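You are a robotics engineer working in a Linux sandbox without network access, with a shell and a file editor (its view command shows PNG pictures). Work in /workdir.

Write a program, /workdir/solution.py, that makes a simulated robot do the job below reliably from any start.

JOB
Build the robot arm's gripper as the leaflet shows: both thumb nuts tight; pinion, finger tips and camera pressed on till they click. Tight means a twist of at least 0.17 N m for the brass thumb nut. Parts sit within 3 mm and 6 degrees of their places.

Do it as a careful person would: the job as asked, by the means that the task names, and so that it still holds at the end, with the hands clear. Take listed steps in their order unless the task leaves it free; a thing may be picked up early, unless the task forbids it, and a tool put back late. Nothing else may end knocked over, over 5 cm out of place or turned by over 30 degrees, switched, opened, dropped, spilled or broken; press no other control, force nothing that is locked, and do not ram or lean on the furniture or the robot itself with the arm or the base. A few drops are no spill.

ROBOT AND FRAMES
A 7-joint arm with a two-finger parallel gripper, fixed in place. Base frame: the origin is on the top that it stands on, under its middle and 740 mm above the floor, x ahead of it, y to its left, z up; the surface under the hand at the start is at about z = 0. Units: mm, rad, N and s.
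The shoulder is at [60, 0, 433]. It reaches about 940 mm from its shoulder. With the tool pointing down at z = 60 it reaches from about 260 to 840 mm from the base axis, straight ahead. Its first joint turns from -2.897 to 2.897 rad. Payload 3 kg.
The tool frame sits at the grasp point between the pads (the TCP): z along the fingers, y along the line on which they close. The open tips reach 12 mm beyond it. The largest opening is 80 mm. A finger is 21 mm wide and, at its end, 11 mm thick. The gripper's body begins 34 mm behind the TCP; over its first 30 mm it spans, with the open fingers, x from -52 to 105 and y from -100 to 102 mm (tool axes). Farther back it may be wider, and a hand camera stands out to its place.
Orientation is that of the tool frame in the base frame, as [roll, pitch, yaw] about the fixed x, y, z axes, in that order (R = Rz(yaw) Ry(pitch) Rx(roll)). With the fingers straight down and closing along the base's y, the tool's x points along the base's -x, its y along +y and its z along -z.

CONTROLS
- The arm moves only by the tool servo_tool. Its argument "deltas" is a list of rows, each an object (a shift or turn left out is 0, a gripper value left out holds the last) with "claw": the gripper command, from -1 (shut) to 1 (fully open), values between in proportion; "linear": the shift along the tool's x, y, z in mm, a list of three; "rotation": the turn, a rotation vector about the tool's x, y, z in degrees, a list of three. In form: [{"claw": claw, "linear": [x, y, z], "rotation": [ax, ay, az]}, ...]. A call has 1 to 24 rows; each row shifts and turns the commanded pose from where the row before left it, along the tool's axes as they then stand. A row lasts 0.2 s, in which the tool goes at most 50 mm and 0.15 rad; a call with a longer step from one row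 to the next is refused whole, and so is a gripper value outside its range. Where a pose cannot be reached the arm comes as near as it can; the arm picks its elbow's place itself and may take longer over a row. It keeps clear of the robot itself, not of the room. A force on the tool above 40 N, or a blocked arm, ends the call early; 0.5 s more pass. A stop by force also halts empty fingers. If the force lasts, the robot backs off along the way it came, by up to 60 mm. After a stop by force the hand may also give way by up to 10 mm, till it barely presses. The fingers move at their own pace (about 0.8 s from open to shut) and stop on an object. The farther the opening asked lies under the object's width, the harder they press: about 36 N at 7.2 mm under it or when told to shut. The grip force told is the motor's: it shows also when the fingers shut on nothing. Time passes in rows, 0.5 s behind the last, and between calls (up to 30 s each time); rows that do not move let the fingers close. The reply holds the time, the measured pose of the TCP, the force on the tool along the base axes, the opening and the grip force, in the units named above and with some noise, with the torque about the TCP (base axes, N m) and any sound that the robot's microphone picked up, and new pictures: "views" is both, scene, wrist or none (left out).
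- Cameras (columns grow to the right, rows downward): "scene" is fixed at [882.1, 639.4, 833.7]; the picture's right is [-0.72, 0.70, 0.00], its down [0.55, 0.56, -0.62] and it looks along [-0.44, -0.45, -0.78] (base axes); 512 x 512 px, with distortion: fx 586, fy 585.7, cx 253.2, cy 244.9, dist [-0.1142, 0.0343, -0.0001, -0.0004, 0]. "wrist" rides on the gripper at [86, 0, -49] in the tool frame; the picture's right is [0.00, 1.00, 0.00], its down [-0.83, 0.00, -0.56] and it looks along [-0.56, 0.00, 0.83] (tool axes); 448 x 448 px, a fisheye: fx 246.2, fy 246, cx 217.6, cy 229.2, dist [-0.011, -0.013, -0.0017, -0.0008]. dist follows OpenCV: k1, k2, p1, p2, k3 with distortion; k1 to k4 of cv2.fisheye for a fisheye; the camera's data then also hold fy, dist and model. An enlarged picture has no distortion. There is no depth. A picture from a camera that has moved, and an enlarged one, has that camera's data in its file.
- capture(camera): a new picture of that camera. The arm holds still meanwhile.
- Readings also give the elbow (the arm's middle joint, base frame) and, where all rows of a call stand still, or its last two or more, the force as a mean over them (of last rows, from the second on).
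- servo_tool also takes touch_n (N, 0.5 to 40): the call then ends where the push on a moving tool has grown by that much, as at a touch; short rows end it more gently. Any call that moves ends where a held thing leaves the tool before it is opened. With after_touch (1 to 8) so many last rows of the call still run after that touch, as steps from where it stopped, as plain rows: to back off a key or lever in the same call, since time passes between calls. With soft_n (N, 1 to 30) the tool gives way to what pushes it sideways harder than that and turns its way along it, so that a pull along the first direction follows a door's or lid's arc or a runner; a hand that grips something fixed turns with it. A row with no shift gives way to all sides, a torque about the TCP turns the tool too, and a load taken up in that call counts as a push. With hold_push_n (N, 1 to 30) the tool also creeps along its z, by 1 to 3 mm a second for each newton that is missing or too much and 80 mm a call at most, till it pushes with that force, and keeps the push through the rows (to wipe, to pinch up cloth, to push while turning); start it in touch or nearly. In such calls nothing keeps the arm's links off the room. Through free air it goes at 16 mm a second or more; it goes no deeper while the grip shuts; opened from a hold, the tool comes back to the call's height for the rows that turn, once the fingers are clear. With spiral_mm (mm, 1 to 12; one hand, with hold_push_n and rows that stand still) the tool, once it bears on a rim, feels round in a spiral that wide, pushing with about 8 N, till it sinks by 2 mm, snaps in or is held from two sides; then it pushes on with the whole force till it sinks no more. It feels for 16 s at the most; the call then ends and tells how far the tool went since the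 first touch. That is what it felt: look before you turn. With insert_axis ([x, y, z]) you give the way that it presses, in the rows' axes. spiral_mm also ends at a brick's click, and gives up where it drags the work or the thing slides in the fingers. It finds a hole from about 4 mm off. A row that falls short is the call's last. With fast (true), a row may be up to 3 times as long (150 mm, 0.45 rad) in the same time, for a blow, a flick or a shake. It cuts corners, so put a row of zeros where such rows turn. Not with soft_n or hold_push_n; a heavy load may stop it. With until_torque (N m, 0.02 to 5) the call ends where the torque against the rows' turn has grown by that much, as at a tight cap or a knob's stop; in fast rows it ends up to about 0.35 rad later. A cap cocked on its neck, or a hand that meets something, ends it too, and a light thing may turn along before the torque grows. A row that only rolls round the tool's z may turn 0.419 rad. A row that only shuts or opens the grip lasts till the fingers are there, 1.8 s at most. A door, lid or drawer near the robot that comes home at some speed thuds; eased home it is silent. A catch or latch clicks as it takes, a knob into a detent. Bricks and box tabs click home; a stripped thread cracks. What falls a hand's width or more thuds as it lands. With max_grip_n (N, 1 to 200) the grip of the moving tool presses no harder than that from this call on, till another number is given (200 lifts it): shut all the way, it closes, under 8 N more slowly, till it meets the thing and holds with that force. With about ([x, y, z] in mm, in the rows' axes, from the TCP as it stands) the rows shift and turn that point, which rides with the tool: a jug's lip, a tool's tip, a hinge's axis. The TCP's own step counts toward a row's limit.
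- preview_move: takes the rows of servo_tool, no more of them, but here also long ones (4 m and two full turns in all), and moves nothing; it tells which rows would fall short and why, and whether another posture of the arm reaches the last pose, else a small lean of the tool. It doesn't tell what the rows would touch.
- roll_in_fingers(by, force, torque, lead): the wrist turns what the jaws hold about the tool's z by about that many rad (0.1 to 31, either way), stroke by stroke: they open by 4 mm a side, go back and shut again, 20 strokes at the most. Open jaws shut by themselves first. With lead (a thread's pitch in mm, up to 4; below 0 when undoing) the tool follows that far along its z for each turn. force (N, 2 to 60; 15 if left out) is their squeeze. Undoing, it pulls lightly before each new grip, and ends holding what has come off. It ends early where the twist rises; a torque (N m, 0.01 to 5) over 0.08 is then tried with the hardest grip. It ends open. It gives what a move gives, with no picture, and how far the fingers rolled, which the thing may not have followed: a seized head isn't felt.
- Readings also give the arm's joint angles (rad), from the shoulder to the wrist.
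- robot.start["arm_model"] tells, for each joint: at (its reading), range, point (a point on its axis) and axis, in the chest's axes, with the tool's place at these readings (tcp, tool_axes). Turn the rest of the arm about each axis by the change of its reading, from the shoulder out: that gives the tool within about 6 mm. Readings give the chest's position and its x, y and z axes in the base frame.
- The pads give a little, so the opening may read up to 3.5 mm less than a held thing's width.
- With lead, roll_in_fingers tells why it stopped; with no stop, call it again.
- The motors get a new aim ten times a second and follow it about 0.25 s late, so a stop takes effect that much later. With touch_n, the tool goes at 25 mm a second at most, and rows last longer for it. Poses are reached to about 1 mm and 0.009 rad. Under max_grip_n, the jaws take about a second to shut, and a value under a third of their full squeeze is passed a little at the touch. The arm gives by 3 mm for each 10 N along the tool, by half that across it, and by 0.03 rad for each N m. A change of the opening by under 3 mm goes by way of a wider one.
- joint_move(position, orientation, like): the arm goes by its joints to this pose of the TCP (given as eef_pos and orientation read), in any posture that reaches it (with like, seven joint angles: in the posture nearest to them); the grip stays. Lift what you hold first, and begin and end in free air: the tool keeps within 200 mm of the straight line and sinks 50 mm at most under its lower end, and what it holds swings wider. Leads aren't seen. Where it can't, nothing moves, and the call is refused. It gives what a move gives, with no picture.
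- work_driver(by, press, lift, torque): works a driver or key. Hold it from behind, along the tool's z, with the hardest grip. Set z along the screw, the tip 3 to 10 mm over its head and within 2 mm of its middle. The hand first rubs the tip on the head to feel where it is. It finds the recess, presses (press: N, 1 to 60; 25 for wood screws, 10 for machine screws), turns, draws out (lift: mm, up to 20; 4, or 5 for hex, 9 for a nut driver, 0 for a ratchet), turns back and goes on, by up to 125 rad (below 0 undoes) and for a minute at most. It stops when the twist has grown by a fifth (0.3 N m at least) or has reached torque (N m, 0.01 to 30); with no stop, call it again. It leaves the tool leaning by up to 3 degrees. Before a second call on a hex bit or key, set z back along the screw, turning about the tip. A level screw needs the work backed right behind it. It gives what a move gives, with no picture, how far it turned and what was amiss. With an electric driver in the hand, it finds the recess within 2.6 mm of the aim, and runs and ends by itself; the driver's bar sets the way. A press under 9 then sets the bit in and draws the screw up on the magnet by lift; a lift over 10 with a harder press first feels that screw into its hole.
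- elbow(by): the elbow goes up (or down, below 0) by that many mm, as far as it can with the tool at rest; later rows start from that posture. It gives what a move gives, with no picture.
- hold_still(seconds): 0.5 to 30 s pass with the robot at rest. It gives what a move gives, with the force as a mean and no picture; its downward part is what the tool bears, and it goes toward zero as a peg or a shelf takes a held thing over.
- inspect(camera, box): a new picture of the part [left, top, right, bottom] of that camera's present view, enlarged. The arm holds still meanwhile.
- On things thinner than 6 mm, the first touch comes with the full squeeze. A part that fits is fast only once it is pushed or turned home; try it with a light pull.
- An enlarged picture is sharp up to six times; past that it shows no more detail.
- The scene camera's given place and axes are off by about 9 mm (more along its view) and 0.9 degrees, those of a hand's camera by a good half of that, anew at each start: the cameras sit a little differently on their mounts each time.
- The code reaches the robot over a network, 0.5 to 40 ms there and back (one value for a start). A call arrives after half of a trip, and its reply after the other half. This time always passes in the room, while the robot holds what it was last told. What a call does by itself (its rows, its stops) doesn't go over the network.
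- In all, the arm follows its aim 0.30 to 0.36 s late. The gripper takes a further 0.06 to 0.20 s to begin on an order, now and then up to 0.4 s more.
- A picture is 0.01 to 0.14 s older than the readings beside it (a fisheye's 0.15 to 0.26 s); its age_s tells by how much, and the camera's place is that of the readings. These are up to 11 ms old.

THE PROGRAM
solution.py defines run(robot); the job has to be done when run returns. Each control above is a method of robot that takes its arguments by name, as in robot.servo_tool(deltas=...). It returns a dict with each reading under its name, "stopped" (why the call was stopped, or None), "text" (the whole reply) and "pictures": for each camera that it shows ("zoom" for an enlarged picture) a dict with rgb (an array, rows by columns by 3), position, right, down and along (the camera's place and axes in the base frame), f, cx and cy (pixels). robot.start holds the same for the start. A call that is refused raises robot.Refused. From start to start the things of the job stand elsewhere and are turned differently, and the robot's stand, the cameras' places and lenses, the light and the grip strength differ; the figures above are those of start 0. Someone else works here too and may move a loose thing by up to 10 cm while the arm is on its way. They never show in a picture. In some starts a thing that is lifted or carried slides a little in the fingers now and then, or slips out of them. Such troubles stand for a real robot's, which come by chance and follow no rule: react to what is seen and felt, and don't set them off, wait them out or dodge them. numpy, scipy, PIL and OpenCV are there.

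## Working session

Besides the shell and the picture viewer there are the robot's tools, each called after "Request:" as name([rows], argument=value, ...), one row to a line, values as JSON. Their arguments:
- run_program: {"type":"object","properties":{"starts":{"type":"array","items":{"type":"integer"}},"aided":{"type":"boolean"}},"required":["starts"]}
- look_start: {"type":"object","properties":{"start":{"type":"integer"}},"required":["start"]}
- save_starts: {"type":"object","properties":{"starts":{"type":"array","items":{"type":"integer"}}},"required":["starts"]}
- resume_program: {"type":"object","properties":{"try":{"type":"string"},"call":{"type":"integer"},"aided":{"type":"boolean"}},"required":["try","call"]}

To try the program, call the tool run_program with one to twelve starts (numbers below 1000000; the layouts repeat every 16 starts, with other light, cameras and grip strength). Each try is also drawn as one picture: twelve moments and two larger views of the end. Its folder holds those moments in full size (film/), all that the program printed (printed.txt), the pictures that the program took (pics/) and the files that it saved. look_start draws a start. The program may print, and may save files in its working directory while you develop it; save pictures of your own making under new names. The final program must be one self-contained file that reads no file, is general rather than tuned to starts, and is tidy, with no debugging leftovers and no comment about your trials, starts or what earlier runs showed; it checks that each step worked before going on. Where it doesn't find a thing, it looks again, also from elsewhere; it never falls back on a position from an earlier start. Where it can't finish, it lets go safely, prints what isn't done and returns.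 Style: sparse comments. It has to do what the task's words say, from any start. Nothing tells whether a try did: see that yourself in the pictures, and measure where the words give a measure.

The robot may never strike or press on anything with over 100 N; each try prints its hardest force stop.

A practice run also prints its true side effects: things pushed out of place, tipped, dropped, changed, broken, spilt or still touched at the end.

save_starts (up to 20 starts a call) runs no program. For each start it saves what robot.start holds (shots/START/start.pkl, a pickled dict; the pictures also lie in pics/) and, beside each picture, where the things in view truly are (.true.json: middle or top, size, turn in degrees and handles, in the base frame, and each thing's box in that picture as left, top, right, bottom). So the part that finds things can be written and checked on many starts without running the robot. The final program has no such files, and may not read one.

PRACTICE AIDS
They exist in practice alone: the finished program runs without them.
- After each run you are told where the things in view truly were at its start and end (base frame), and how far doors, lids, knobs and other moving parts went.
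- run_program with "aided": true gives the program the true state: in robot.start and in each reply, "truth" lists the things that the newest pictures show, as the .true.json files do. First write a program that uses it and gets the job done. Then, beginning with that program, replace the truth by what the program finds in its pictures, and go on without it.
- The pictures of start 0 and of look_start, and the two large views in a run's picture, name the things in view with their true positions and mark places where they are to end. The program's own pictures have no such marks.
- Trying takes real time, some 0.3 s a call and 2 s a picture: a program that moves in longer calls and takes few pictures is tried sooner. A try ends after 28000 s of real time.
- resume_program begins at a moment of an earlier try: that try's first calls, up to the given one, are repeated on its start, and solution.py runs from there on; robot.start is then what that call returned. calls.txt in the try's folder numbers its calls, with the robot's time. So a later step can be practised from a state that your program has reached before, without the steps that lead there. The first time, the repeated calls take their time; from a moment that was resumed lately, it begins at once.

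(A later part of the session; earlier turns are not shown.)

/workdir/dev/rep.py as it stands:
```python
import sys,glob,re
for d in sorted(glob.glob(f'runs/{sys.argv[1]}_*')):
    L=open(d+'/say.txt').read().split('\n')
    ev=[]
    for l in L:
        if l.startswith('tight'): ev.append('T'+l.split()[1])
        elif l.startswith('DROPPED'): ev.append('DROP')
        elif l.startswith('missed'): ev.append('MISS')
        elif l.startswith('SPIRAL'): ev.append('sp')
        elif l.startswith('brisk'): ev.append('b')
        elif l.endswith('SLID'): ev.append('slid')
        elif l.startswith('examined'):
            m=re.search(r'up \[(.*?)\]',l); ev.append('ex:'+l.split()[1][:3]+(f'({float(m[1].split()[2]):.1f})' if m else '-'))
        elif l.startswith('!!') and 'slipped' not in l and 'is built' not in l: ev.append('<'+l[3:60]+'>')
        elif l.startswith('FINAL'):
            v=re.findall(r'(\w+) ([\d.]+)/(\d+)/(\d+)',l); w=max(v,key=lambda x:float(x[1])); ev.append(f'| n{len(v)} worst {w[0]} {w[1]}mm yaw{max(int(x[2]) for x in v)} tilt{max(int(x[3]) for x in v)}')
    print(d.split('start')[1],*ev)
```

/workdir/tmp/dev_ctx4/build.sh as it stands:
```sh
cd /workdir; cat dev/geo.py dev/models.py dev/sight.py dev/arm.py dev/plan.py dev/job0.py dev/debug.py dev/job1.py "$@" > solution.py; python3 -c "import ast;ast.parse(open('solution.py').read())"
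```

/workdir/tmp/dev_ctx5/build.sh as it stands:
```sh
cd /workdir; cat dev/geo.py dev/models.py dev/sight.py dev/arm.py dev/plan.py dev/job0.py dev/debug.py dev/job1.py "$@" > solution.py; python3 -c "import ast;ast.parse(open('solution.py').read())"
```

```bash
cd /workdir; python3 dev/rep.py 048
```

```text
86 ex:jaw(1.0) T0.297 T0.243 | n10 worst nut 1.4mm yaw0 tilt0
87 slid slid slid T0.243 T0.257 | n10 worst nut 1.2mm yaw0 tilt0
88 slid slid <Bridge plate: the bridge is not where it was seen.> T0.263 T0.263 slid DROP ex:tip(1.0) | n10 worst jaw 1.6mm yaw1 tilt0
89 sp slid slid <Jaw 2: the jaw is not where it was seen.> ex:jaw- slid slid T0.260 T0.247 | n10 worst tip 1.3mm yaw1 tilt0
90 T0.243 T0.253 sp | n10 worst bri 0.9mm yaw1 tilt0
91 <Jaw 2: the jaw is not where it was seen.> T0.260 slid T0.267 <Camera: it has slid in the fingers.> | n10 worst nut 1.3mm yaw0 tilt0
92 slid DROP ex:bri- ex:bri(-0.8) <Bridge plate: the bridge is not where it was seen.> ex:bri(1.0) ex:bri(1.0) T0.257 T0.270 sp b | n10 worst nut 1.2mm yaw1 tilt0
93 T0.257 T0.237 b DROP ex:tip(1.0) slid | n10 worst jaw 1.2mm yaw0 tilt0
94 DROP ex:pin- ex:pin(1.0) DROP ex:jaw(0.0) ex:jaw(1.0) ex:jaw(1.0) MISS <Bridge plate: the fingers did not close on the bridge.> ex:bri(1.0) slid DROP ex:nut(1.0) T0.287 ex:nut(1.0) T0.263 | n10 worst nut 1.2mm yaw1 tilt0
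95 DROP ex:ser(-0.4) MISS <Servo: the fingers did not close on the servo.> ex:ser(1.0) MISS <Servo: the fingers did not close on the servo.> ex:ser- ex:ser(-0.0) ex:ser(0.0) ex:ser(-0.0) ex:ser(-0.0) DROP ex:ser- ex:ser(-0.3) <Servo: the servo is not where it was seen.> ex:ser(-0.6) MISS <Servo: the fingers did not close on the servo.> ex:ser- ex:ser- ex:ser- ex:ser(-0.9) <Servo: the servo is not where it was seen.> ex:ser(-0.9) <Servo: the servo is not where it was seen.> ex:ser(-0.9) <Servo: the servo is not where it was seen.> ex:ser(-0.9) <Servo: the servo is not where it was seen.> ex:ser- ex:ser(-0.5) <Servo: the servo is not where it was seen.> <Stopped: the servo could not be fitted.> <Not fitted: servo, pinion, jaw 1, jaw 2, bridge plate, th>
96 T0.260 T0.283 sp | n10 worst jaw 1.7mm yaw1 tilt0
97 T0.273 T0.253 sp | n10 worst bri 1.0mm yaw1 tilt0
```

```bash
cd /workdir; ls; ls dev; wc -l dev/*.py; cat dev/build.sh; ls runs | tail -20
```

```text
dev
pics
runs
shots
solution.py
start0
tmp
arm.py
ba0.py
base.py
build.sh
dbg.py
debug.py
dry.sh
ed.py
exp_arm.py
exp_mast.py
exp_roll.py
exp_snap.py
exp_tight.py
exp_topple.py
fake.py
geo.py
geo_old.py
house.pkl
job0.py
job1.py
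layouts.pkl
mk_layouts.py
models.py
models_old.py
mont.py
plan.py
rep.py
rep.sh
show.py
show2.py
show3.py
sight.py
spy.py
spy_run.py
t_dry.py
t_exam.py
t_exam2.py
t_fit.py
t_hand.py
t_house.py
t_parts.py
t_pick.py
t_plan.py
t_sc2.py
t_sc3.py
t_scene.py
t_slide.py
t_steps.py
t_survey.py
t_view.py
t_wr.py
tri.py
views10.pkl
views4.pkl
views7.pkl
views8.pkl
   299 dev/arm.py
    28 dev/ba0.py
    54 dev/base.py
    61 dev/dbg.py
    57 dev/debug.py
     2 dev/ed.py
    56 dev/exp_arm.py
    29 dev/exp_mast.py
    15 dev/exp_roll.py
    27 dev/exp_snap.py
    20 dev/exp_tight.py
    33 dev/exp_topple.py
    27 dev/fake.py
   322 dev/geo.py
   270 dev/geo_old.py
   243 dev/job0.py
   362 dev/job1.py
    25 dev/mk_layouts.py
   105 dev/models.py
    47 dev/models_old.py
    10 dev/mont.py
   191 dev/plan.py
    17 dev/rep.py
    11 dev/show.py
    13 dev/show2.py
    13 dev/show3.py
   386 dev/sight.py
     8 dev/spy.py
    19 dev/spy_run.py
    70 dev/t_dry.py
    20 dev/t_exam.py
    11 dev/t_exam2.py
    17 dev/t_fit.py
    19 dev/t_hand.py
    21 dev/t_house.py
    58 dev/t_parts.py
    12 dev/t_pick.py
    24 dev/t_plan.py
     8 dev/t_sc2.py
    12 dev/t_sc3.py
    28 dev/t_scene.py
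    14 dev/t_slide.py
    16 dev/t_steps.py
    32 dev/t_survey.py
    17 dev/t_view.py
    21 dev/t_wr.py
    15 dev/tri.py
  3165 total
cd /workdir; cat dev/geo.py dev/models.py dev/sight.py dev/arm.py dev/plan.py dev/job0.py dev/debug.py dev/job1.py dev/spy_run.py "$@" > solution.py; python3 -c "import ast;ast.parse(open('solution.py').read())"; python3 -m pyflakes solution.py 2>/dev/null | head
047_start78
047_start79
047_start80
047_start81
047_start82
047_start83
047_start84
047_start85
048_start86
048_start87
048_start88
048_start89
048_start90
048_start91
048_start92
048_start93
048_start94
048_start95
048_start96
048_start97
```

```bash
cd /workdir; cat dev/geo.py dev/models.py
```

```text
import re
from contextlib import suppress
from functools import cached_property
from heapq import heappop, heappush
from itertools import chain, islice, product

import cv2
import numpy as np
from scipy import ndimage
from scipy.spatial import ConvexHull, cKDTree
from scipy.spatial.transform import Rotation


# ---------------------------------------------------------------- frames

UP = np.array([0.0, 0.0, 1.0])


def unit(vector):
    return vector / max(np.linalg.norm(vector), 1e-9)


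def turn(vector):
    return Rotation.from_rotvec(np.asarray(vector, float)).as_matrix()


def frame(place=(0, 0, 0), axes=None):
    T = np.eye(4)
    T[:3, 3] = place
    if axes is not None:
        T[:3, :3] = axes
    return T


def flat(x, y, z, yaw):
    return frame((x, y, z), turn((0, 0, yaw)))


def apply(T, points):
    return np.asarray(points, float) @ T[:3, :3].T + T[:3, 3]


def inverse(T):
    return frame(-T[:3, :3].T @ T[:3, 3], T[:3, :3].T)


def shifted(T, by):
    return frame(T[:3, 3] + by, T[:3, :3])


def yaw_of(T):
    return np.arctan2(T[1, 0], T[0, 0])


def wrap(angle, period=2 * np.pi):
    return (angle + period / 2) % period - period / 2


def rotation_between(A, B):
    """The rotation vector, in base axes, that takes A's axes to B's."""
    return Rotation.from_matrix(B[:3, :3] @ A[:3, :3].T).as_rotvec()


# ---------------------------------------------------------------- solids

class Solid:
    """A convex body: the hull of its corners, grown by a radius."""

    def __init__(self, corners, radius=0.0):
        self.corners = np.asarray(corners, float)
        self.radius = radius


def prism(outline, z0, z1, radius=0.0):
    return Solid([(x, y, z) for z in {z0 + radius, z1 - radius} for x, y in outline], radius)


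def box(x0, x1, y0, y1, z0, z1, radius=0.0):
    r = radius
    return prism([(x, y) for x in (x0 + r, x1 - r) for y in (y0 + r, y1 - r)], z0, z1, r)


def circle(x, y, r, n=36):
    a = np.arange(n) * 2 * np.pi / n
    return np.c_[x + r * np.cos(a), y + r * np.sin(a)]


def rod(x, y, r, z0, z1, radius=0.0):
    return prism(circle(x, y, r - radius), z0, z1, radius)


def rounded(hx, hy, r):
    ring = circle(0, 0, r, 24) @ turn((0, 0, np.pi / 24))[:2, :2] / np.cos(np.pi / 24)
    return ring + np.sign(ring) * (hx - r, hy - r)


def surface(solids, spacing):
    """Points all over the faces of the solids."""
    points = []
    for solid in solids:
        hull = ConvexHull(solid.corners)
        for corners, plane in zip(solid.corners[hull.simplices], hull.equations):
            n = int(np.linalg.norm(corners - corners[[1, 2, 0]], axis=1).max() / spacing) + 1
            shares = np.array([(i, j, n - i - j) for i in range(n + 1) for j in range(n + 1 - i)]) / n
            points.append(shares @ corners + plane[:3] * solid.radius)
    points = np.concatenate(points)
    points = points[np.argsort(-np.abs(points).sum(1))]
    return points[np.unique(np.round(points / spacing), axis=0, return_index=True)[1]]


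def bounds(solids):
    return (np.min([s.corners.min(0) - s.radius for s in solids], 0),
            np.max([s.corners.max(0) + s.radius for s in solids], 0))


def distance_to_block(origin, rays, solid, T, margin=0.0):
    """How far the rays go before they meet the solid's bounding box; inf where they miss it."""
    low, high = bounds([solid])
    start, along = apply(inverse(T), origin), rays @ T[:3, :3] + 1e-9
    a, b = (low - margin - start) / along, (high + margin - start) / along
    enter, leave = np.minimum(a, b).max(1), np.maximum(a, b).min(1)
    return np.where((enter < leave) & (leave > 0), enter, np.inf)


def behind(eye, points, blocks):
    """Which of the points the blocks hide from the eye."""
    ways = np.linalg.norm(points - eye, axis=1)
    hidden = np.zeros(len(points), bool)
    for solid, T in blocks:
        hidden |= distance_to_block(eye, (points - eye) / ways[:, None], solid, T, 0.5) < ways - 3
    return hidden


# ---------------------------------------------------------------- pictures

class View:
    """A picture with its camera, and the solids of the hand where they show in it."""

    def __init__(self, picture):
        self.picture = picture
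        self.rgb = np.asarray(picture['rgb'])
        self.focal = np.array([picture['f'], picture.get('fy', picture['f'])])
        self.centre = np.array([picture['cx'], picture['cy']])
        self.model = picture.get('model')
        self.dist = np.asarray(picture.get('dist', ()), float)
        axes = np.array([picture['right'], picture['down'], picture['along']], float)
        u, _, vt = np.linalg.svd(axes)
        self.pose = frame(picture['position'], (u @ vt).T)
        self.inks = {}
        self.hand = []

    def depth(self, points):
        return (points - self.pose[:3, 3]) @ self.pose[:3, 2]

    def project(self, points):
        q = (np.atleast_2d(points) - self.pose[:3, 3]) @ self.pose[:3, :3]
        if self.model == 'fisheye':
            r = np.maximum(np.hypot(q[:, 0], q[:, 1]), 1e-9)
            t = np.arctan2(r, q[:, 2])
            xy = q[:, :2] * (t * np.polyval([*self.dist[::-1], 1], np.minimum(t * t, 2)) / r)[:, None]
        else:
            xy = q[:, :2] / np.maximum(q[:, 2:], 1e-3)
            if self.model:
                r2 = np.minimum((xy ** 2).sum(1, keepdims=True), 1)
                xy = xy * (1 + self.dist[0] * r2 + self.dist[1] * r2 ** 2)
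        return xy * self.focal + self.centre

    def rays(self, pixels):
        seen = (np.atleast_2d(pixels) - self.centre) / self.focal
        if self.model == 'fisheye':
            r = np.maximum(np.linalg.norm(seen, axis=1), 1e-9)
            t = r
            for _ in range(6):
                t = r / np.polyval([*self.dist[::-1], 1], np.minimum(t * t, 2))
            q = np.c_[seen * (np.sin(t) / r)[:, None], np.cos(t)]
        else:
            xy = seen
            for _ in range(6 if self.model else 0):
                r2 = (xy ** 2).sum(1, keepdims=True)
                xy = seen / (1 + self.dist[0] * r2 + self.dist[1] * r2 ** 2)
            q = np.c_[xy, np.ones(len(xy))]
        return q / np.linalg.norm(q, axis=1, keepdims=True) @ self.pose[:3, :3].T

    def on_level(self, pixels, z):
        rays = self.rays(pixels)
        return self.pose[:3, 3] + rays * ((z - self.pose[2, 3]) / np.minimum(rays[:, 2], -0.02))[:, None]

    def ink(self, name):
        """A one-channel picture in which the named colour is high."""
        if name not in self.inks:
            rgb = cv2.GaussianBlur(self.rgb.astype(np.float32), (0, 0), 0.8)
            r, g, b = np.moveaxis(rgb, 2, 0)
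            total = r + g + b + 45
            self.inks[name] = {
                'light': lambda: total / total.mean() / 2,
                'dark': lambda: -total / total.mean() / 2,
                'black': lambda: -1.5 * (2 * g - r - b) / total - total / total.mean() / 2,
                'white': lambda: (r - 0.3 * g) / total.mean() * 2,
                'blue': lambda: (2 * b - r - g) / total,
                'warm': lambda: 2 * (r - b) / total,
                'green': lambda: 3 * (2 * g - r - b) / total - total / total.mean() / 3,
            }[name]()
        return self.inks[name]


def sample(image, pixels):
    pixels = pixels.astype(np.float32)
    return cv2.remap(image, pixels[..., 0], pixels[..., 1], cv2.INTER_LINEAR, borderMode=cv2.BORDER_REPLICATE)


def hull_of(view, solid, T):
    """The solid's outline in the picture: corner numbers, pixels, outward normals, radius in pixels."""
    corners = apply(T, solid.corners)
    pixels = view.project(corners)
    order = cv2.convexHull(pixels.astype(np.float32), returnPoints=False)[:, 0]
    ring = pixels[order]
    sides = np.roll(ring, -1, 0) - ring
    normals = np.c_[sides[:, 1], -sides[:, 0]] / np.maximum(np.linalg.norm(sides, axis=1, keepdims=True), 1e-9)
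    return order, ring, normals, solid.radius * view.focal[0] / max(view.depth(corners.mean(0)), 1)


def within(hull, pixels, margin):
    _, ring, normals, radius = hull
    return (pixels @ normals.T - (ring * normals).sum(1)).max(1) < radius + margin


def outline(view, solids, T, hiding=(), spacing=4.0):
    """Points on the joint outline of the solids: in their frame, normals in the picture, radii."""
    hulls = [hull_of(view, s, T) for s in solids]
    points, normals, radii, owner = [], [], [], []
    for i, (solid, (order, ring, outward, _)) in enumerate(zip(solids, hulls)):
        ends = np.r_[0, np.cumsum(np.linalg.norm(np.roll(ring, -1, 0) - ring, axis=1))]
        at = np.linspace(0, ends[-1], int(np.clip(ends[-1] / spacing, 4, 400)), endpoint=False) + 1e-3
        side = np.clip(np.searchsorted(ends, at) - 1, 0, len(order) - 1)
        share = ((at - ends[side]) / np.maximum(np.diff(ends)[side], 1e-9))[:, None]
        points.append(solid.corners[order[side]] * (1 - share) + solid.corners[np.roll(order, -1)[side]] * share)
        normals.append(outward[side])
        radii.append(np.full(len(at), solid.radius))
        owner.append(np.full(len(at), i))
    points, normals, radii, owner = map(np.concatenate, (points, normals, radii, owner))
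    pixels = edge_pixels(view, apply(T, points), normals, radii)
    keep = ((pixels > 4) & (pixels < np.array(view.rgb.shape[1::-1]) - 5)).all(1)
    for i, hull in enumerate(hulls):
        keep &= (owner == i) | ~within(hull, pixels + 2 * normals, 0.3)
    for solid, place in view.hand:
        keep &= ~within(hull_of(view, solid, place), pixels, 5)
    keep &= ~behind(view.pose[:3, 3], apply(T, points), hiding)
    return points[keep], normals[keep], radii[keep]


def edge_pixels(view, points, normals, radii):
    """Where rounded edges show: a sphere off the lens axis is drawn wider."""
    rays = points - view.pose[:3, 3]
    across = np.c_[-normals[:, 1], normals[:, 0], np.zeros(len(normals))] @ view.pose[:3, :3].T
    out = np.cross(across, rays)
    out /= np.maximum(np.linalg.norm(out, axis=1, keepdims=True), 1e-9)
    return view.project(points + out * radii[:, None])


def find_edges(view, ink, pixels, normals, reach):
    """The offsets along the normals at which the ink drops most, and the size of the drop."""
    steps = np.arange(-reach - 3, reach + 3.1, 0.5)
    line = pixels[:, None] + normals[:, None] * steps[:, None]
    side = np.c_[-normals[:, 1], normals[:, 0]][:, None]
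    level = sum(sample(view.ink(ink), line + k * side) for k in (-1, 0, 1)) / 3
    drop = level[:, :-4] - level[:, 4:]
    at = steps[2:-2]
    best = np.argmax((drop * np.exp(-0.5 * (at / (reach + 1)) ** 2))[:, 2:-2], axis=1) + 2
    rows = np.arange(len(pixels))
    strength = drop[rows, best]
    colour = sum(sample(view.rgb.astype(np.float32), line + k * side) for k in (-1, 0, 1))
    change = np.linalg.norm(colour[:, :-4] - colour[:, 4:], axis=2)
    near = best[:, None] + np.arange(-2, 3)
    best = np.clip(best + np.argmax(change[rows[:, None], near], axis=1) - 2, 1, len(at) - 2)
    a, b, c = (change[rows, best + k] for k in (-1, 0, 1))
    return at[best] + 0.25 * np.clip((a - c) / np.minimum(a - 2 * b + c, -1e-6), -2, 2), strength


def fit_edges(scene, start, spread, reaches=(12, 8, 5, 3, 3)):
    """Fits parameters so that model outlines meet the edges in pictures.

    scene(x) lists (view, pose, features, hiding), a feature being (solids, ink); spread is
    how far each parameter is expected to lie from its start. Returns the parameters, the
    share of the outline that was matched, and the parameters' standard errors.
    """
    start, spread = np.asarray(start, float), np.asarray(spread, float)
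    x = start.copy()
    step = np.minimum(spread * 1e-3, 1e-3)
    for reach in reaches:
        marks = []
        for i, (view, T, features, hiding) in enumerate(scene(x)):
            found = []
            for solids, ink in features:
                points, normals, radii = outline(view, solids, T, hiding)
                if len(points):
                    pixels = edge_pixels(view, apply(T, points), normals, radii)
                    offset, strength = find_edges(view, ink, pixels, normals, reach)
                    bulge = ((pixels - view.project(apply(T, points))) * normals).sum(1)
                    leeway = np.maximum(0.45 * view.focal[0] / np.linalg.norm(apply(T, points) - view.pose[:3, 3], axis=1), 1.5)
                    found.append((points, normals, (pixels * normals).sum(1) + offset - bulge, strength, leeway))
            if found:
                marks.append((i, *map(np.concatenate, zip(*found))))
        if not marks:
            return x, 0.0, spread

        def misses(x):
            now = scene(x)
            return np.concatenate([(now[i][0].project(apply(now[i][1], p)) * n).sum(1) - at for i, p, n, at, *_ in marks])

        trust = np.clip((np.concatenate([m[4] for m in marks]) - 0.01) / 0.05, 0, 1)
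        miss = misses(x)
        J = np.array([(misses(x + d) - miss) / d.sum() for d in np.diag(step)]).T
        move = np.zeros(len(x))
        for scale in np.geomspace(reach, max(reach / 4, 0.7), 8):
            left = miss + J @ move
            weight = trust / (1 + (left / scale) ** 2) ** 2 / 9
            H = J.T @ (J * weight[:, None]) + np.diag(spread ** -2.0)
            move = -np.linalg.solve(H, J.T @ (miss * weight) + (x - start) / spread ** 2)
        x = x + move
    scene(x)
    matched = np.mean((np.abs(miss + J @ move) < np.concatenate([m[5] for m in marks])) & (trust > 0.3))
    return x, matched, np.sqrt(np.diag(np.linalg.inv(H)))


# ---------------------------------------------------------------- the kit
# Each part has its origin on its underside. The housing's is on the table, under the servo's
# shaft, with the camera's peg at +x, +y.

DECK, RIM, POST_TOP, STUD_TOP = 34.8, 40.5, 59.5, 74.6
STUDS = (46.0, -46.0)
PEG = (50.0, 48.0)
JAW_POST = 38.0


def jaw_solids():
    teeth = [prism([(x - 2.1, 18.8), (x + 2.1, 18.8), (x + 0.5, 14.1), (x - 0.5, 14.1), (x, 21)], 0, 24)
             for x in -72.7 + 2 * np.pi * np.arange(12)]
    return [box(-76, 5, 18.8, 30.9, 0, 24), box(-5, 5, -8, 20, 14.5, 24), box(-5, 5, -8, 8, 14.5, 43.8),
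            box(-2.9, 2.9, -5, 5, 42, 56.8, 0.5), *teeth]


def pinion_solids():
    tooth = np.array([(12.5, -1.7), (12.5, 1.7), (16, 1.35), (16, -1.35), (17.9, 0.5), (17.9, -0.5)])
    return [rod(0, 0, 13.5, 1, 11.2), *[prism(tooth @ turn((0, 0, k * np.pi / 8))[:2, :2], 1, 11.2) for k in range(16)]]


SOLIDS = {
    'housing': [box(-83.8, 83.8, -58, 58, 0, 6), prism(rounded(66, 57, 6.5), 6, DECK),
                *[rod(0, y, 7.4, DECK, POST_TOP) for y in STUDS], *[rod(0, y, 2.9, POST_TOP, STUD_TOP, 0.5) for y in STUDS],
                *[box(*sides, DECK, RIM) for sides in ((-66, 66, 31.4, 34.9), (-66, 66, -34.9, -31.4), (62, 66, -34.9, 34.9),
                                                       (-66, -62, -34.9, 34.9), (20, 62, -13.7, 13.7), (-62, -40, -13.7, 13.7))]],
    'peg': [box(PEG[0] - 4, PEG[0] + 4, PEG[1] - 4, PEG[1] + 4, DECK, 46.4, 0.4)],
    'servo': [box(-30, 10, -10, 10, 0, 37.2, 0.5), box(-37, 17, -9.8, 9.8, 27.8, 29.8, 0.3),
              rod(0, 0, 6.3, 36, 39.6), rod(0, 0, 3, 39.1, 46.2, 0.5)],
    'pinion': pinion_solids(),
    'jaw': jaw_solids(),
    'bridge': [prism(rounded(18.5, 56.5, 8.5), 0, 4, 0.5), box(-8, 8, -14, 14, 0, 16, 1)],
    'nut': [rod(0, 0, 12.15, 4.5, 14), rod(0, 0, 7, 0, 5)],
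    'tip': [box(-7.5, 7.5, -10, 10, 0, 23.2, 1.8)],
    'camera': [box(-9, 9, -9, 9, 0, 22.3, 1.6), rod(0, 0, 6.5, 21, 27.8, 0.5)],
    'leaflet': [Solid([(x, y, z) for x in (-210, 210) for y, z in ((0, 0), (0, 297), (-172, 87.4))])],
    'wall': [box(-900, 900, -262, -260, 0, 600)],
    'stand': [box(-230, 147, -135, 215, 70, 100), rod(0, 0, 109, 0, 70), rod(-185, 165, 38, 100, 600)],
}
LEAFLET_LEAN = frame(axes=turn((0.47, 0, 0)))
POCKET = box(-30.5, 10.5, -10.5, 10.5, DECK, DECK)

# Outlines that show as edges, each with the ink that is higher inside it.
FEATURES = {
    'housing': [(SOLIDS['housing'], 'white'), (SOLIDS['peg'], 'dark'), ([POCKET], 'dark'),
                ([box(20.1, 62, -13.7, 13.7, 40.2, 40.2)], 'light'), ([box(-62, -40.1, -13.7, 13.7, 40.2, 40.2)], 'light'),
                ([box(-62, 62, -31.4, 31.4, RIM, RIM)], 'dark')],
    'servo': [(SOLIDS['servo'][:3], 'dark'), (SOLIDS['servo'][3:], 'warm')],
    'pinion': [(SOLIDS['pinion'], 'warm')],
    'jaw': [(SOLIDS['jaw'], 'blue')],
    'bridge': [(SOLIDS['bridge'], 'black')],
    'nut': [(SOLIDS['nut'], 'warm')],
    'tip': [(SOLIDS['tip'], 'warm')],
    'camera': [(SOLIDS['camera'][:1], 'green'), (SOLIDS['camera'][1:], 'black')],
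}
# The mouths of through holes, underneath and on top.
HOLES = {'bridge': [[rod(0, y, 3.5, z, z) for y in STUDS] for z in (0, 4)], 'nut': [[rod(0, 0, 3.65, z, z)] for z in (0, 14)]}
SOCKETS = {'tip': (2.9, 5, 0), 'pinion': (3, 3, 1)}
SHAFT = surface([rod(0, 0, 5, 40, 46)], 1)
COUNT = {'bridge': 1, 'servo': 1, 'pinion': 1, 'jaw': 2, 'nut': 2, 'tip': 2, 'camera': 1}
SYMMETRY = {'housing': 2, 'servo': 1, 'pinion': 16, 'jaw': 1, 'bridge': 2, 'nut': 24, 'tip': 2, 'camera': 4}
SURFACES = {kind: surface(solids, {'leaflet': 12, 'wall': 35, 'stand': 8}.get(kind, 3)) for kind, solids in SOLIDS.items()}
SURFACES['bridge'] = surface([box(-18.5, 18.5, -56.5, 56.5, 0, 4), SOLIDS['bridge'][1]], 3)


class Thing:
    def __init__(self, kind, pose, score=1.0):
        self.kind, self.pose, self.score = kind, pose, score
        self.grade = 0.0

    def overlaps(self, other):
        large = {self.kind, other.kind} <= {'servo', 'bridge'} or self.kind == other.kind == 'jaw'
        return np.linalg.norm((self.middle - other.middle)[:2]) < (30 if large else 12)

    def coincides(self, other):
        return self.upright and np.linalg.norm((self.pose - other.pose)[:3, 3]) < 3.5

    @property
    def middle(self):
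        return apply(self.pose, np.mean(bounds(SOLIDS[self.kind]), 0))

    @property
    def upright(self):
        return self.pose[2, 2] > np.cos(0.12)

    @property
    def radius(self):
        return np.linalg.norm(np.ptp(SURFACES[self.kind], axis=0)) / 2

    @property
    def flipped(self):
        """The other way of lying that has the same outline."""
        centre, spin = np.mean(bounds(SOLIDS[self.kind]), 0), turn((0, 0, np.pi) if self.kind == 'servo' else (np.pi, 0, 0))
        return Thing(self.kind, self.pose @ frame(centre - spin @ centre, spin), self.score)

    @property
    def points(self):
        return apply(self.pose, SURFACES[self.kind])

    @property
    def blocks(self):
        return [(solid, self.pose) for solid in SOLIDS[self.kind][:8 if self.kind == 'housing' else 4]]
```

```bash
cd /workdir; cat dev/sight.py
```

```text
# ---------------------------------------------------------------- finding things

def tints(view):
    r, g, b = np.moveaxis(np.log(cv2.GaussianBlur(view.rgb.astype(np.float32), (0, 0), 0.6) + 8), 2, 0)
    return np.dstack([r - g, b - g, g])


def table_tint(view, guess=None):
    """The table's colour in this picture: the one near the guess, or else that of the greenest large area."""
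    seen = tints(view)[::3, ::3].reshape(-1, 3)
    lit = seen[seen[:, 2] > 3.7]
    if guess is None:
        share = cv2.blur(np.histogram2d(*lit.T[:2], 50, [(-1, 1)] * 2)[0], (3, 3)) * 9 / len(seen)
        guess = np.r_[min(np.argwhere(share >= min(share.max(), 0.04)), key=sum) * 0.04 - 0.98, 4.9]
    tint = guess
    for spread in (0.12, 0.09, 0.09):
        near = lit[np.linalg.norm((lit - tint)[:, :2], axis=1) < spread]
        if len(near) < 0.03 * len(seen):
            return guess
        tint = np.median(near, 0)
    return tint


def colour_masks(view, table):
    red, blue, light = np.moveaxis(tints(view) - table, 2, 0)
    hue, strength = np.degrees(np.arctan2(blue, red)), np.hypot(red, blue)
    bare = ((strength < 0.1) & (light > -0.9)).astype(np.float32)
    light = light - cv2.blur(light * bare, (81, 81)) / (cv2.blur(bare, (81, 81)) + 0.01)
    plain = (hue > -8) & (hue < 58) & (strength > 0.16) & (strength < 0.48)
    grey = (red > -0.06) & (strength < 0.48) & (light < np.where(plain, -0.02, -0.7))
    return {
        'table': (strength < 0.12) & (light > -0.65),
        'white': plain & (light > -0.3),
        'servo': grey,
        'bridge': grey,
        'jaw': (hue > 75) & (hue < 135) & (strength > 0.3),
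        'tip': (hue > -12) & (hue < 15) & (strength > 0.55),
        'pinion': (hue > -40) & (hue < -12) & (strength > 0.45),
        'nut': (hue > -85) & (hue < -40) & (strength > 0.35),
        'camera': (hue > -178) & (hue < -115) & (strength > 0.13) & (light < 0.1),
    }


def evidence_for(kind, masks):
    """+1 where the picture has the kind's colour, below 0 where the kind cannot be, 0 where it does not tell."""
    coloured = np.any([masks[other] for other in ('jaw', 'tip', 'pinion', 'nut', 'camera')], 0)
    evidence = np.where(masks[kind], 1, np.where(coloured, -0.2, -1)).astype(np.float32)
    if kind in ('camera', 'servo', 'nut'):
        evidence[(evidence < 0) & ~masks['table']] = 0
    if kind == 'camera':
        evidence[evidence < 0] = -0.4
        evidence[masks['servo']] = 0.7
    return evidence


def covered(view, blocks, margin, nearer=1e6):
    """The pixels in which any of the blocks shows, or the rim of the lens."""
    rows, columns = view.rgb.shape[:2]
    grid = np.stack(np.meshgrid(np.arange(1.5, columns, 4), np.arange(1.5, rows, 4)), -1)
    rays = view.rays(grid.reshape(-1, 2))
    hit = rays @ view.pose[:3, 2] < 0.56
    for solid, T in blocks:
        hit |= distance_to_block(view.pose[:3, 3], rays, solid, T, margin) < nearer
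    return cv2.resize(hit.reshape(grid.shape[:2]).astype(np.float32), (columns, rows)) > 0.3


def silhouette(view, solids, T, scale=1.0):
    """The solids drawn on a small patch, and the patch's corner in the scaled picture."""
    rings = [view.project(apply(T, s.corners + s.radius * np.sign(s.corners - s.corners.mean(0)))) * scale for s in solids]
    corner = np.floor(np.concatenate(rings).min(0)).astype(int) - 5
    size = np.clip(np.ceil(np.concatenate(rings).max(0)).astype(int) + 6 - corner, 1, 2000)
    patch = np.zeros(size[::-1], np.uint8)
    for ring in rings:
        cv2.fillConvexPoly(patch, cv2.convexHull(np.round((ring - corner) * 16).astype(np.int32)), 1, shift=4)
    return patch, corner


def cut(image, corner, size):
    """A part of the image; zero where it lies outside."""
    shift = np.float32([[1, 0, -corner[0]], [0, 1, -corner[1]]])
    return cv2.warpAffine(image, shift, (int(size[0]), int(size[1])), flags=cv2.INTER_NEAREST)


class Stencil:
    """Slides a kind's silhouette over the evidence near a place."""

    def __init__(self, view, evidence, kind, place):
        self.view, self.kind = view, kind
        self.per_mm = np.linalg.norm(np.diff(view.project([place, place + view.pose[:3, 0]]), axis=0))
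        self.scale = scale = min(1.0, 55 / (np.linalg.norm(np.subtract(*bounds(SOLIDS[kind]))) * self.per_mm))
        self.small = cv2.warpAffine(cv2.GaussianBlur(evidence, (0, 0), 0.4 / scale), np.float32([[scale, 0, 0], [0, scale, 0]]),
                                    tuple(int(n * scale) + 1 for n in evidence.shape[::-1]))

    def slide(self, T, reach):
        """The best score within reach, and the shift in pixels that gives it."""
        slack = int(reach * self.per_mm * self.scale) + 2
        patch, corner = silhouette(self.view, SOLIDS[self.kind], T, self.scale)
        ring = cv2.dilate(patch, np.ones((7, 7), np.uint8)) - patch
        near = cut(self.small, corner - slack, np.array(patch.shape[::-1]) + 2 * slack)
        score = (cv2.matchTemplate(near, patch.astype(np.float32), cv2.TM_CCORR)
                 - cv2.matchTemplate(np.maximum(near, 0), ring.astype(np.float32), cv2.TM_CCORR)) / max(patch.sum(), 1)
        _, top, _, at = cv2.minMaxLoc(score)
        return top, (np.array(at) - slack) / self.scale


def match(view, evidence, kind, poses, reach):
    """The kind in that one of the poses, shifted on the level, whose silhouette fits the evidence best."""
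    stencil = Stencil(view, evidence, kind, Thing(kind, poses[0]).middle)
    score, shift, T = max(((*stencil.slide(T, reach), T) for T in poses), key=lambda option: option[0])
    middle = Thing(kind, T).middle
    return Thing(kind, shifted(T, view.on_level(view.project(middle) + shift, middle[2])[0] - middle), score)


def turned_poses(kind, place, count=24):
    """The kind upright with its middle over place, in all turns that look different."""
    middle = np.mean(bounds(SOLIDS[kind]), 0) * (1, 1, 0)
    period = 2 * np.pi / SYMMETRY[kind]
    turns = 1 if kind == 'nut' else max(count // SYMMETRY[kind], 4)
    return [flat(*place[:2], 0, k * period / turns) @ frame(-middle) for k in range(turns)]


def facing(view, T):
    return T[:3, 2] @ unit(view.pose[:3, 3] - T[:3, 3])


def showing(view, kind, T, hiding=()):
    """The kind at T as fit_edges takes it, with the holes in the face that is turned to the camera."""
    side = facing(view, T)
    holes = [(HOLES[kind][int(side > 0)], 'dark')] if kind in HOLES and abs(side) > 0.25 else []
    return view, T, FEATURES[kind] + holes, hiding


def refine(view, thing, hiding=(), reaches=(8, 5, 3, 3)):
    """The thing after a fit of its place and turn; its score is the share of its outline found."""
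    def pose(x):
        return shifted(thing.pose, (x[0], x[1], 0)) @ frame(axes=turn(thing.pose[2, :3] * x[2]))
    x, matched, _ = fit_edges(lambda x: [showing(view, thing.kind, pose(x), hiding)], np.zeros(3), (4, 4, 0.15), reaches)
    return Thing(thing.kind, pose(x), matched)


def find_held(view, held, spread):
    """A held part in the tool frame, as the picture shows it."""
    def pose(x):
        return frame(x[:3], turn(x[3:])) @ held.pose
    x, matched, _ = fit_edges(lambda x: [showing(view, held.kind, view.tool @ pose(x))], np.zeros(6), spread, (25, 16, 10, 6, 4, 3))
    return Thing(held.kind, pose(x), matched)


def find_slide(view, held):
    """How a held part has moved since it showed at that pose in the tool frame, and the share of its outline found.

    The pads leave it little freedom but to sink and to swing about their closing line.
    """
    sinking = -view.tool[2, :3] * (1, 0, 1)

    def slide(x):
        return frame(x[0] * sinking + (x[1], x[2], 0), turn((0, x[3], 0)))

    def attempt(sunk, freedom, reaches):
        x, matched, _ = fit_edges(lambda x: [showing(view, held.kind, view.tool @ slide(x) @ held.pose)],
                                  (sunk, 0, 0, 0), freedom * np.array([3, 0.4, 0.2, 0.05]), reaches)
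        return slide(x), matched

    unmoved = attempt(0, 0.01, (3,))
    moved = max((attempt(sunk, 1, (14, 9, 6, 4, 3)) for sunk in (0, 3, 6, 9)), key=lambda option: option[1])
    return moved if moved[1] > unmoved[1] + 0.12 else unmoved


def with_shaft(view, brass, T, score):
    """A servo at T, scored by whether brass shows where its shaft would be."""
    patch, corner = silhouette(view, [rod(0, 0, 6, 38, 47)], T)
    return Thing('servo', T, score + (0.1 if cut(brass.astype(np.uint8), corner, patch.shape[::-1])[patch > 0].any() else -0.2))


def spot(view, table, hiding, kinds=COUNT):
    """The loose parts that stand on the table in this picture."""
    masks = colour_masks(view, table)
    blind = covered(view, hiding, 3)
    found = []
    for kind in kinds:
        low, high = bounds(SOLIDS[kind])
        evidence = evidence_for(kind, masks) * ~blind
        tried = ~masks[kind]
        for _ in range(12):
            count, labels, stats, centres = cv2.connectedComponentsWithStats(((evidence > 0) & ~tried).astype(np.uint8))
            places = view.on_level(centres, 0.4 * high[2])
            area = stats[:, 4] * (np.linalg.norm(places - view.pose[:3, 3], axis=1) / view.focal[0]) ** 2
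            area /= np.prod(np.sort(high - low)[1:])
            likely = [i for i in range(1, count) if 0.1 < area[i] < 5 and stats[i, 4] > 12 and np.hypot(*places[i, :2]) < 1050]
            if not likely:
                break
            i = min(likely, key=lambda i: abs(np.log(area[i] / 0.8)))
            thing = match(view, evidence, kind, turned_poses(kind, places[i]), 0.5 * np.linalg.norm(high - low))
            thing = match(view, evidence, kind, [thing.pose @ flat(0, 0, 0, a) for a in (0, -0.13, -0.065, 0.065, 0.13)], 8)
            if kind == 'servo':
                thing = max((with_shaft(view, masks['nut'], T, thing.score)
                             for T in (thing.pose, thing.pose @ flat(-20, 0, 0, np.pi))), key=lambda t: t.score)
            patch, corner = silhouette(view, SOLIDS[kind], thing.pose)
            ring = cv2.dilate(patch, np.ones((9, 9), np.uint8)) > patch
            on_table = cut(masks['table'].astype(np.uint8), corner, patch.shape[::-1])[ring].mean()
            if thing.score > 0.3 and on_table > 0.25:
                found.append(thing)
                taken = cut(cv2.dilate(patch, np.ones((3, 3), np.uint8)), -corner, blind.shape[::-1]) > 0
                evidence[taken] = 0
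                blind |= taken & (kind == 'bridge' and thing.score > 0.55)
            else:
                tried |= labels == i
    kept = []
    for thing in sorted(found, key=lambda t: -t.score):
        if not any(thing.overlaps(other) for other in kept):
            kept.append(thing)
    return kept


def all_turns(kind):
    """Orientations some 22 degrees apart, without those that look alike."""
    sector = 2 * np.pi / SYMMETRY[kind] - 0.05
    ups = [up for up in product((-1, -0.4, 0, 0.4, 1), repeat=3)
           if np.abs(up).max() == 1 and np.arctan2(up[1], up[0]) % (2 * np.pi) < sector]
    tilts = [turn(unit(np.cross(up, UP) + (1e-6, 0, 0)) * np.arccos(unit(np.array(up))[2])) for up in ups]
    return [turn((0, 0, k * np.pi / 8)) @ tilt for tilt in tilts for k in range(16)]


def lumps(views, evidences, place, hiding):
    """The middles of the spaces near place that the pictures show filled, the largest first."""
    cells = np.moveaxis(np.mgrid[-96:97:4, -96:97:4, 2:120:4], 0, -1) + np.r_[place[:2], 0]
    points, votes = cells.reshape(-1, 3), []
    for view, evidence in zip(views, evidences):
        vote = sample(np.pad(evidence, 1), view.project(points).reshape(len(cells), -1, 2) + 1).ravel()
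        votes.append(vote * ~behind(view.pose[:3, 3], points, hiding))
    filled = ((np.array(votes) > 0.4).sum(0) > 1) & (np.min(votes, 0) > -0.3)
    labels, count = ndimage.label(filled.reshape(cells.shape[:3]))
    sizes = np.bincount(labels.ravel())[1:]
    return [cells[labels == i + 1].mean(0) for i in np.argsort(-sizes) if sizes[i] > 20]


def mark_shown(view, thing):
    """From 1 if the picture shows the part's socket or brass shaft where it would be, to -1 if it should but does not."""
    if thing.kind == 'servo' and facing(view, thing.pose) > -0.2:
        shaft, body = (sample(view.ink('warm'), view.project(points)[None]) for points in (apply(thing.pose, SHAFT), thing.points))
        return np.clip((shaft.max() - np.median(body) - 0.22) / 0.1, -1, 1)
    if thing.kind not in SOCKETS or facing(view, thing.pose) > -0.3:
        return 0.0
    hx, hy, z = SOCKETS[thing.kind]
    inner, outer = (sample(view.ink('light'), view.project(apply(thing.pose, np.c_[ring, np.full(36, z)]))[None])
                    for ring in (circle(0, 0, 0.6) * (hx, hy), circle(0, 0, 1) * (hx + 2.5, hy + 2.5)))
    return np.clip((0.85 - inner.mean() / outer.mean()) / 0.12, -1, 1)


def right_way_round(views, thing):
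    return thing.flipped if sum(mark_shown(view, thing.flipped) - mark_shown(view, thing) for view in views) > 0.5 else thing


def fit_lying(views, evidences, kind, place, hiding):
    """The kind near place, in the few ways of lying that fit the pictures best."""
    stencils = []
    for view, evidence in zip(views, evidences):
        hidden = covered(view, hiding, 1, np.linalg.norm(view.pose[:3, 3] - place) - 10)
        stencils.append(Stencil(view, np.where(hidden, np.maximum(evidence, 0), evidence), kind, place))
    centre = SURFACES[kind].mean(0)

    def placed(axes, place, reach):
        scores, shifts = zip(*[stencil.slide(frame(place - axes @ centre, axes), reach) for stencil in stencils])
        rays = [view.rays(view.project(place) + shift)[0] for view, shift in zip(views, shifts)]
        across = [(np.eye(3) - np.outer(ray, ray)) * max(score, 0.01) for ray, score in zip(rays, scores)]
        return np.mean(scores), axes, np.linalg.solve(sum(across), sum(A @ view.pose[:3, 3] for A, view in zip(across, views)))

    def polished(axes, place):
        for step in (0.2, 0.12, 0.07):
            _, axes, place = max((placed(turn(step * np.array(way)) @ axes, place, 3) for way in product((0, -1, 1), repeat=3)),
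                                 key=lambda option: option[0])

        def pose(x):
            return frame(place + x[:3], turn(x[3:]) @ axes) @ frame(-centre)
        x, matched, _ = fit_edges(lambda x: [showing(view, kind, pose(x), hiding) for view in views], np.zeros(6),
                                  (2, 2, 2, 0.12, 0.12, 0.12), (8, 5, 3, 3))
        thing = Thing(kind, pose(x))
        thing.score = (matched + np.mean([stencil.slide(thing.pose, 0)[0] for stencil in stencils])) / 2
        return thing

    starts = []
    for _, axes, middle in sorted((placed(axes, place, 10) for axes in all_turns(kind)), key=lambda option: -option[0])[:60]:
        alike = 2 if SYMMETRY[kind] > 2 else [0, 2]
        if len(starts) < 8 and all(np.abs((axes.T @ other)[alike, alike]).min() < 0.88 or axes[:, 2] @ other[:, 2] < 0 for other, _ in starts):
            starts.append((axes, middle))
    return [right_way_round(views, polished(*start)) for start in starts]


def find_lying(views, table, kind, place, others):
    """The part of the kind near place, however and on whatever it lies; None if there is none."""
    dark = ('servo', 'bridge', 'camera', 'peg', 'stand')
    alike = [block for thing in others if thing.kind in (kind, 'leaflet') or {kind, thing.kind} <= set(dark) for block in thing.blocks]
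    hiding = [block for thing in others if thing.kind != 'wall' for block in thing.blocks]
    evidences = [evidence_for(kind, colour_masks(view, table_tint(view, table))) * ~covered(view, alike + view.hand, 2)
                 for view in views]
    props = cKDTree(np.concatenate([thing.points for thing in others]))

    def credit(thing):
        gap = min(thing.points[:, 2].min(), props.query(thing.points)[0].min())
        marks = sum(mark_shown(view, thing) for view in views)
        return thing.score + 0.05 * marks + 0.02 * thing.upright - 0.025 * np.clip(abs(gap - 0.8) - 1, 0, 4)

    for middle in lumps(views, evidences, place, hiding)[:3]:
        options = fit_lying(views, evidences, kind, middle, hiding)
        DEBUG(options=options)
        thing = max(options, key=credit)
        if thing.score > 0.45:
            return at_rest(thing, props.query(thing.points)[0].min() < 3)
    return None


def at_rest(thing, propped):
    """The thing levelled and set on the table, where it is near enough to that."""
    pose = thing.pose
    if pose[2, 2] > np.cos(0.12 if propped else 0.35):
        pose = flat(*thing.middle, yaw_of(pose)) @ frame(-apply(inverse(pose), thing.middle))
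    low = pose[2, 3] if pose[2, 2] == 1 else apply(pose, SURFACES[thing.kind])[:, 2].min()
    return Thing(thing.kind, shifted(pose, -low * UP) if low < (2.5 if propped else 8) else pose, thing.score)


CELL = 5.0
GROUND = np.dstack([*np.meshgrid(*[np.arange(-220, 220) * CELL] * 2), np.zeros((440, 440))])


def ground_map(view, image, z=0.0):
    """The image as seen from above, at a level, in the cells of GROUND."""
    places = GROUND + (0, 0, z)
    pixels = view.project(places.reshape(-1, 3)).reshape(*places.shape[:2], 2)
    seen = ((pixels > 0) & (pixels < np.array(image.shape[::-1]) - 1)).all(2) & (view.depth(places) > 50)
    return sample(image.astype(np.float32), pixels) * seen


def find_housing(view, table):
    """A white block with table all round it; which end is which is left open."""
    masks = colour_masks(view, table)
    radius = np.hypot(*np.mgrid[-28:29, -28:29]) * CELL
    disc, ring = radius < 55, (radius > 112) & (radius < 140)
    white, green = ground_map(view, masks['white'], 20), ground_map(view, masks['table'], 20)
    score = cv2.filter2D(white, -1, disc / disc.sum()) * cv2.filter2D(green, -1, ring / ring.sum())
    place = GROUND[np.unravel_index(np.argmax(score), score.shape)]
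    evidence = np.where(masks['white'], 1, np.where(masks['table'], -1, 0.2)).astype(np.float32)
    housing = match(view, evidence, 'housing', turned_poses('housing', place, 48), 40)
    return housing if score.max() > 0.35 and housing.score > 0.5 else None


def find_leaflet(view, table, housing):
    """The leaflet, by its lower edge: white behind it, table in front and beyond both ends."""
    masks = colour_masks(view, table)
    white, green = ground_map(view, masks['white']), ground_map(view, masks['table'])
    row, column = np.round(housing.pose[1::-1, 3] / CELL + len(white) / 2).astype(int)
    white, green, places = (m[max(row - 130, 0):row + 130, max(column - 130, 0):column + 130] for m in (white, green, GROUND))
    down_rows, across = np.mgrid[-52:53, -52:53] * CELL
    best, found = 0.45, None
    for yaw in np.radians(np.arange(0, 360, 3)):
        x, y = across * np.cos(yaw) + down_rows * np.sin(yaw), down_rows * np.cos(yaw) - across * np.sin(yaw)
        behind, front = (np.abs(x) < 205) & (y < 0) & (y > -45), (np.abs(x) < 210) & (y > 0) & (y < 20)
        ends = (np.abs(np.abs(x) - 230) < 18) & (np.abs(y + 5) < 8)
        score = (cv2.filter2D(white, -1, behind / behind.sum())
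                 * cv2.filter2D(green, -1, 0.7 * front / front.sum() + 0.3 * ends / ends.sum()))
        score *= (housing.pose[:2, 3] - places[..., :2]) @ (-np.sin(yaw), np.cos(yaw)) > 60
        if score.max() > best:
            best = score.max()
            found = Thing('leaflet', flat(*places[np.unravel_index(np.argmax(score), score.shape)], yaw) @ LEAFLET_LEAN, best)
    return found


def refine_leaflet(views, table, leaflet):
    """The leaflet's pose at which the table shows just outside its rim and not inside it."""
    rim = np.array([(x, 0, 0) for x in range(-200, 201, 20)] + [(x, 0, z) for x in (-210, 210) for z in range(10, 120, 10)], float)
    outward = np.where(rim[:, 2:] > 0, rim * (1 / 210, 0, 0), -UP)
    margins = np.multiply.outer((2, 4, 8, 16, 32), outward)
    greens = [np.pad(colour_masks(view, table)['table'] * 2 - np.float32(1), 1) for view in views]
    facing = [((apply(inverse(leaflet.pose), view.pose[:3, 3]) - rim) * outward).sum(1) < 0 for view in views]

    def contrast(pose):
        sides = apply(pose, np.concatenate([rim + margins, rim - margins]))
        shown = [sample(green, view.project(sides.reshape(-1, 3)).reshape(10, -1, 2) + 1) for view, green in zip(views, greens)]
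        return sum((np.maximum(s[:5], 0) * np.maximum(-s[5:], 0))[:, seen].sum() for s, seen in zip(shown, facing))

    foot = leaflet.pose @ inverse(LEAFLET_LEAN)
    for step in (32, 16, 8, 8, 4, 4, 2, 1):
        foot = max((foot @ flat(step * x, step * y / 3, 0, step * a / 400) for x, y, a in product((0, -1, 1), repeat=3)),
                   key=lambda T: contrast(T @ LEAFLET_LEAN))
    return foot @ LEAFLET_LEAN
```

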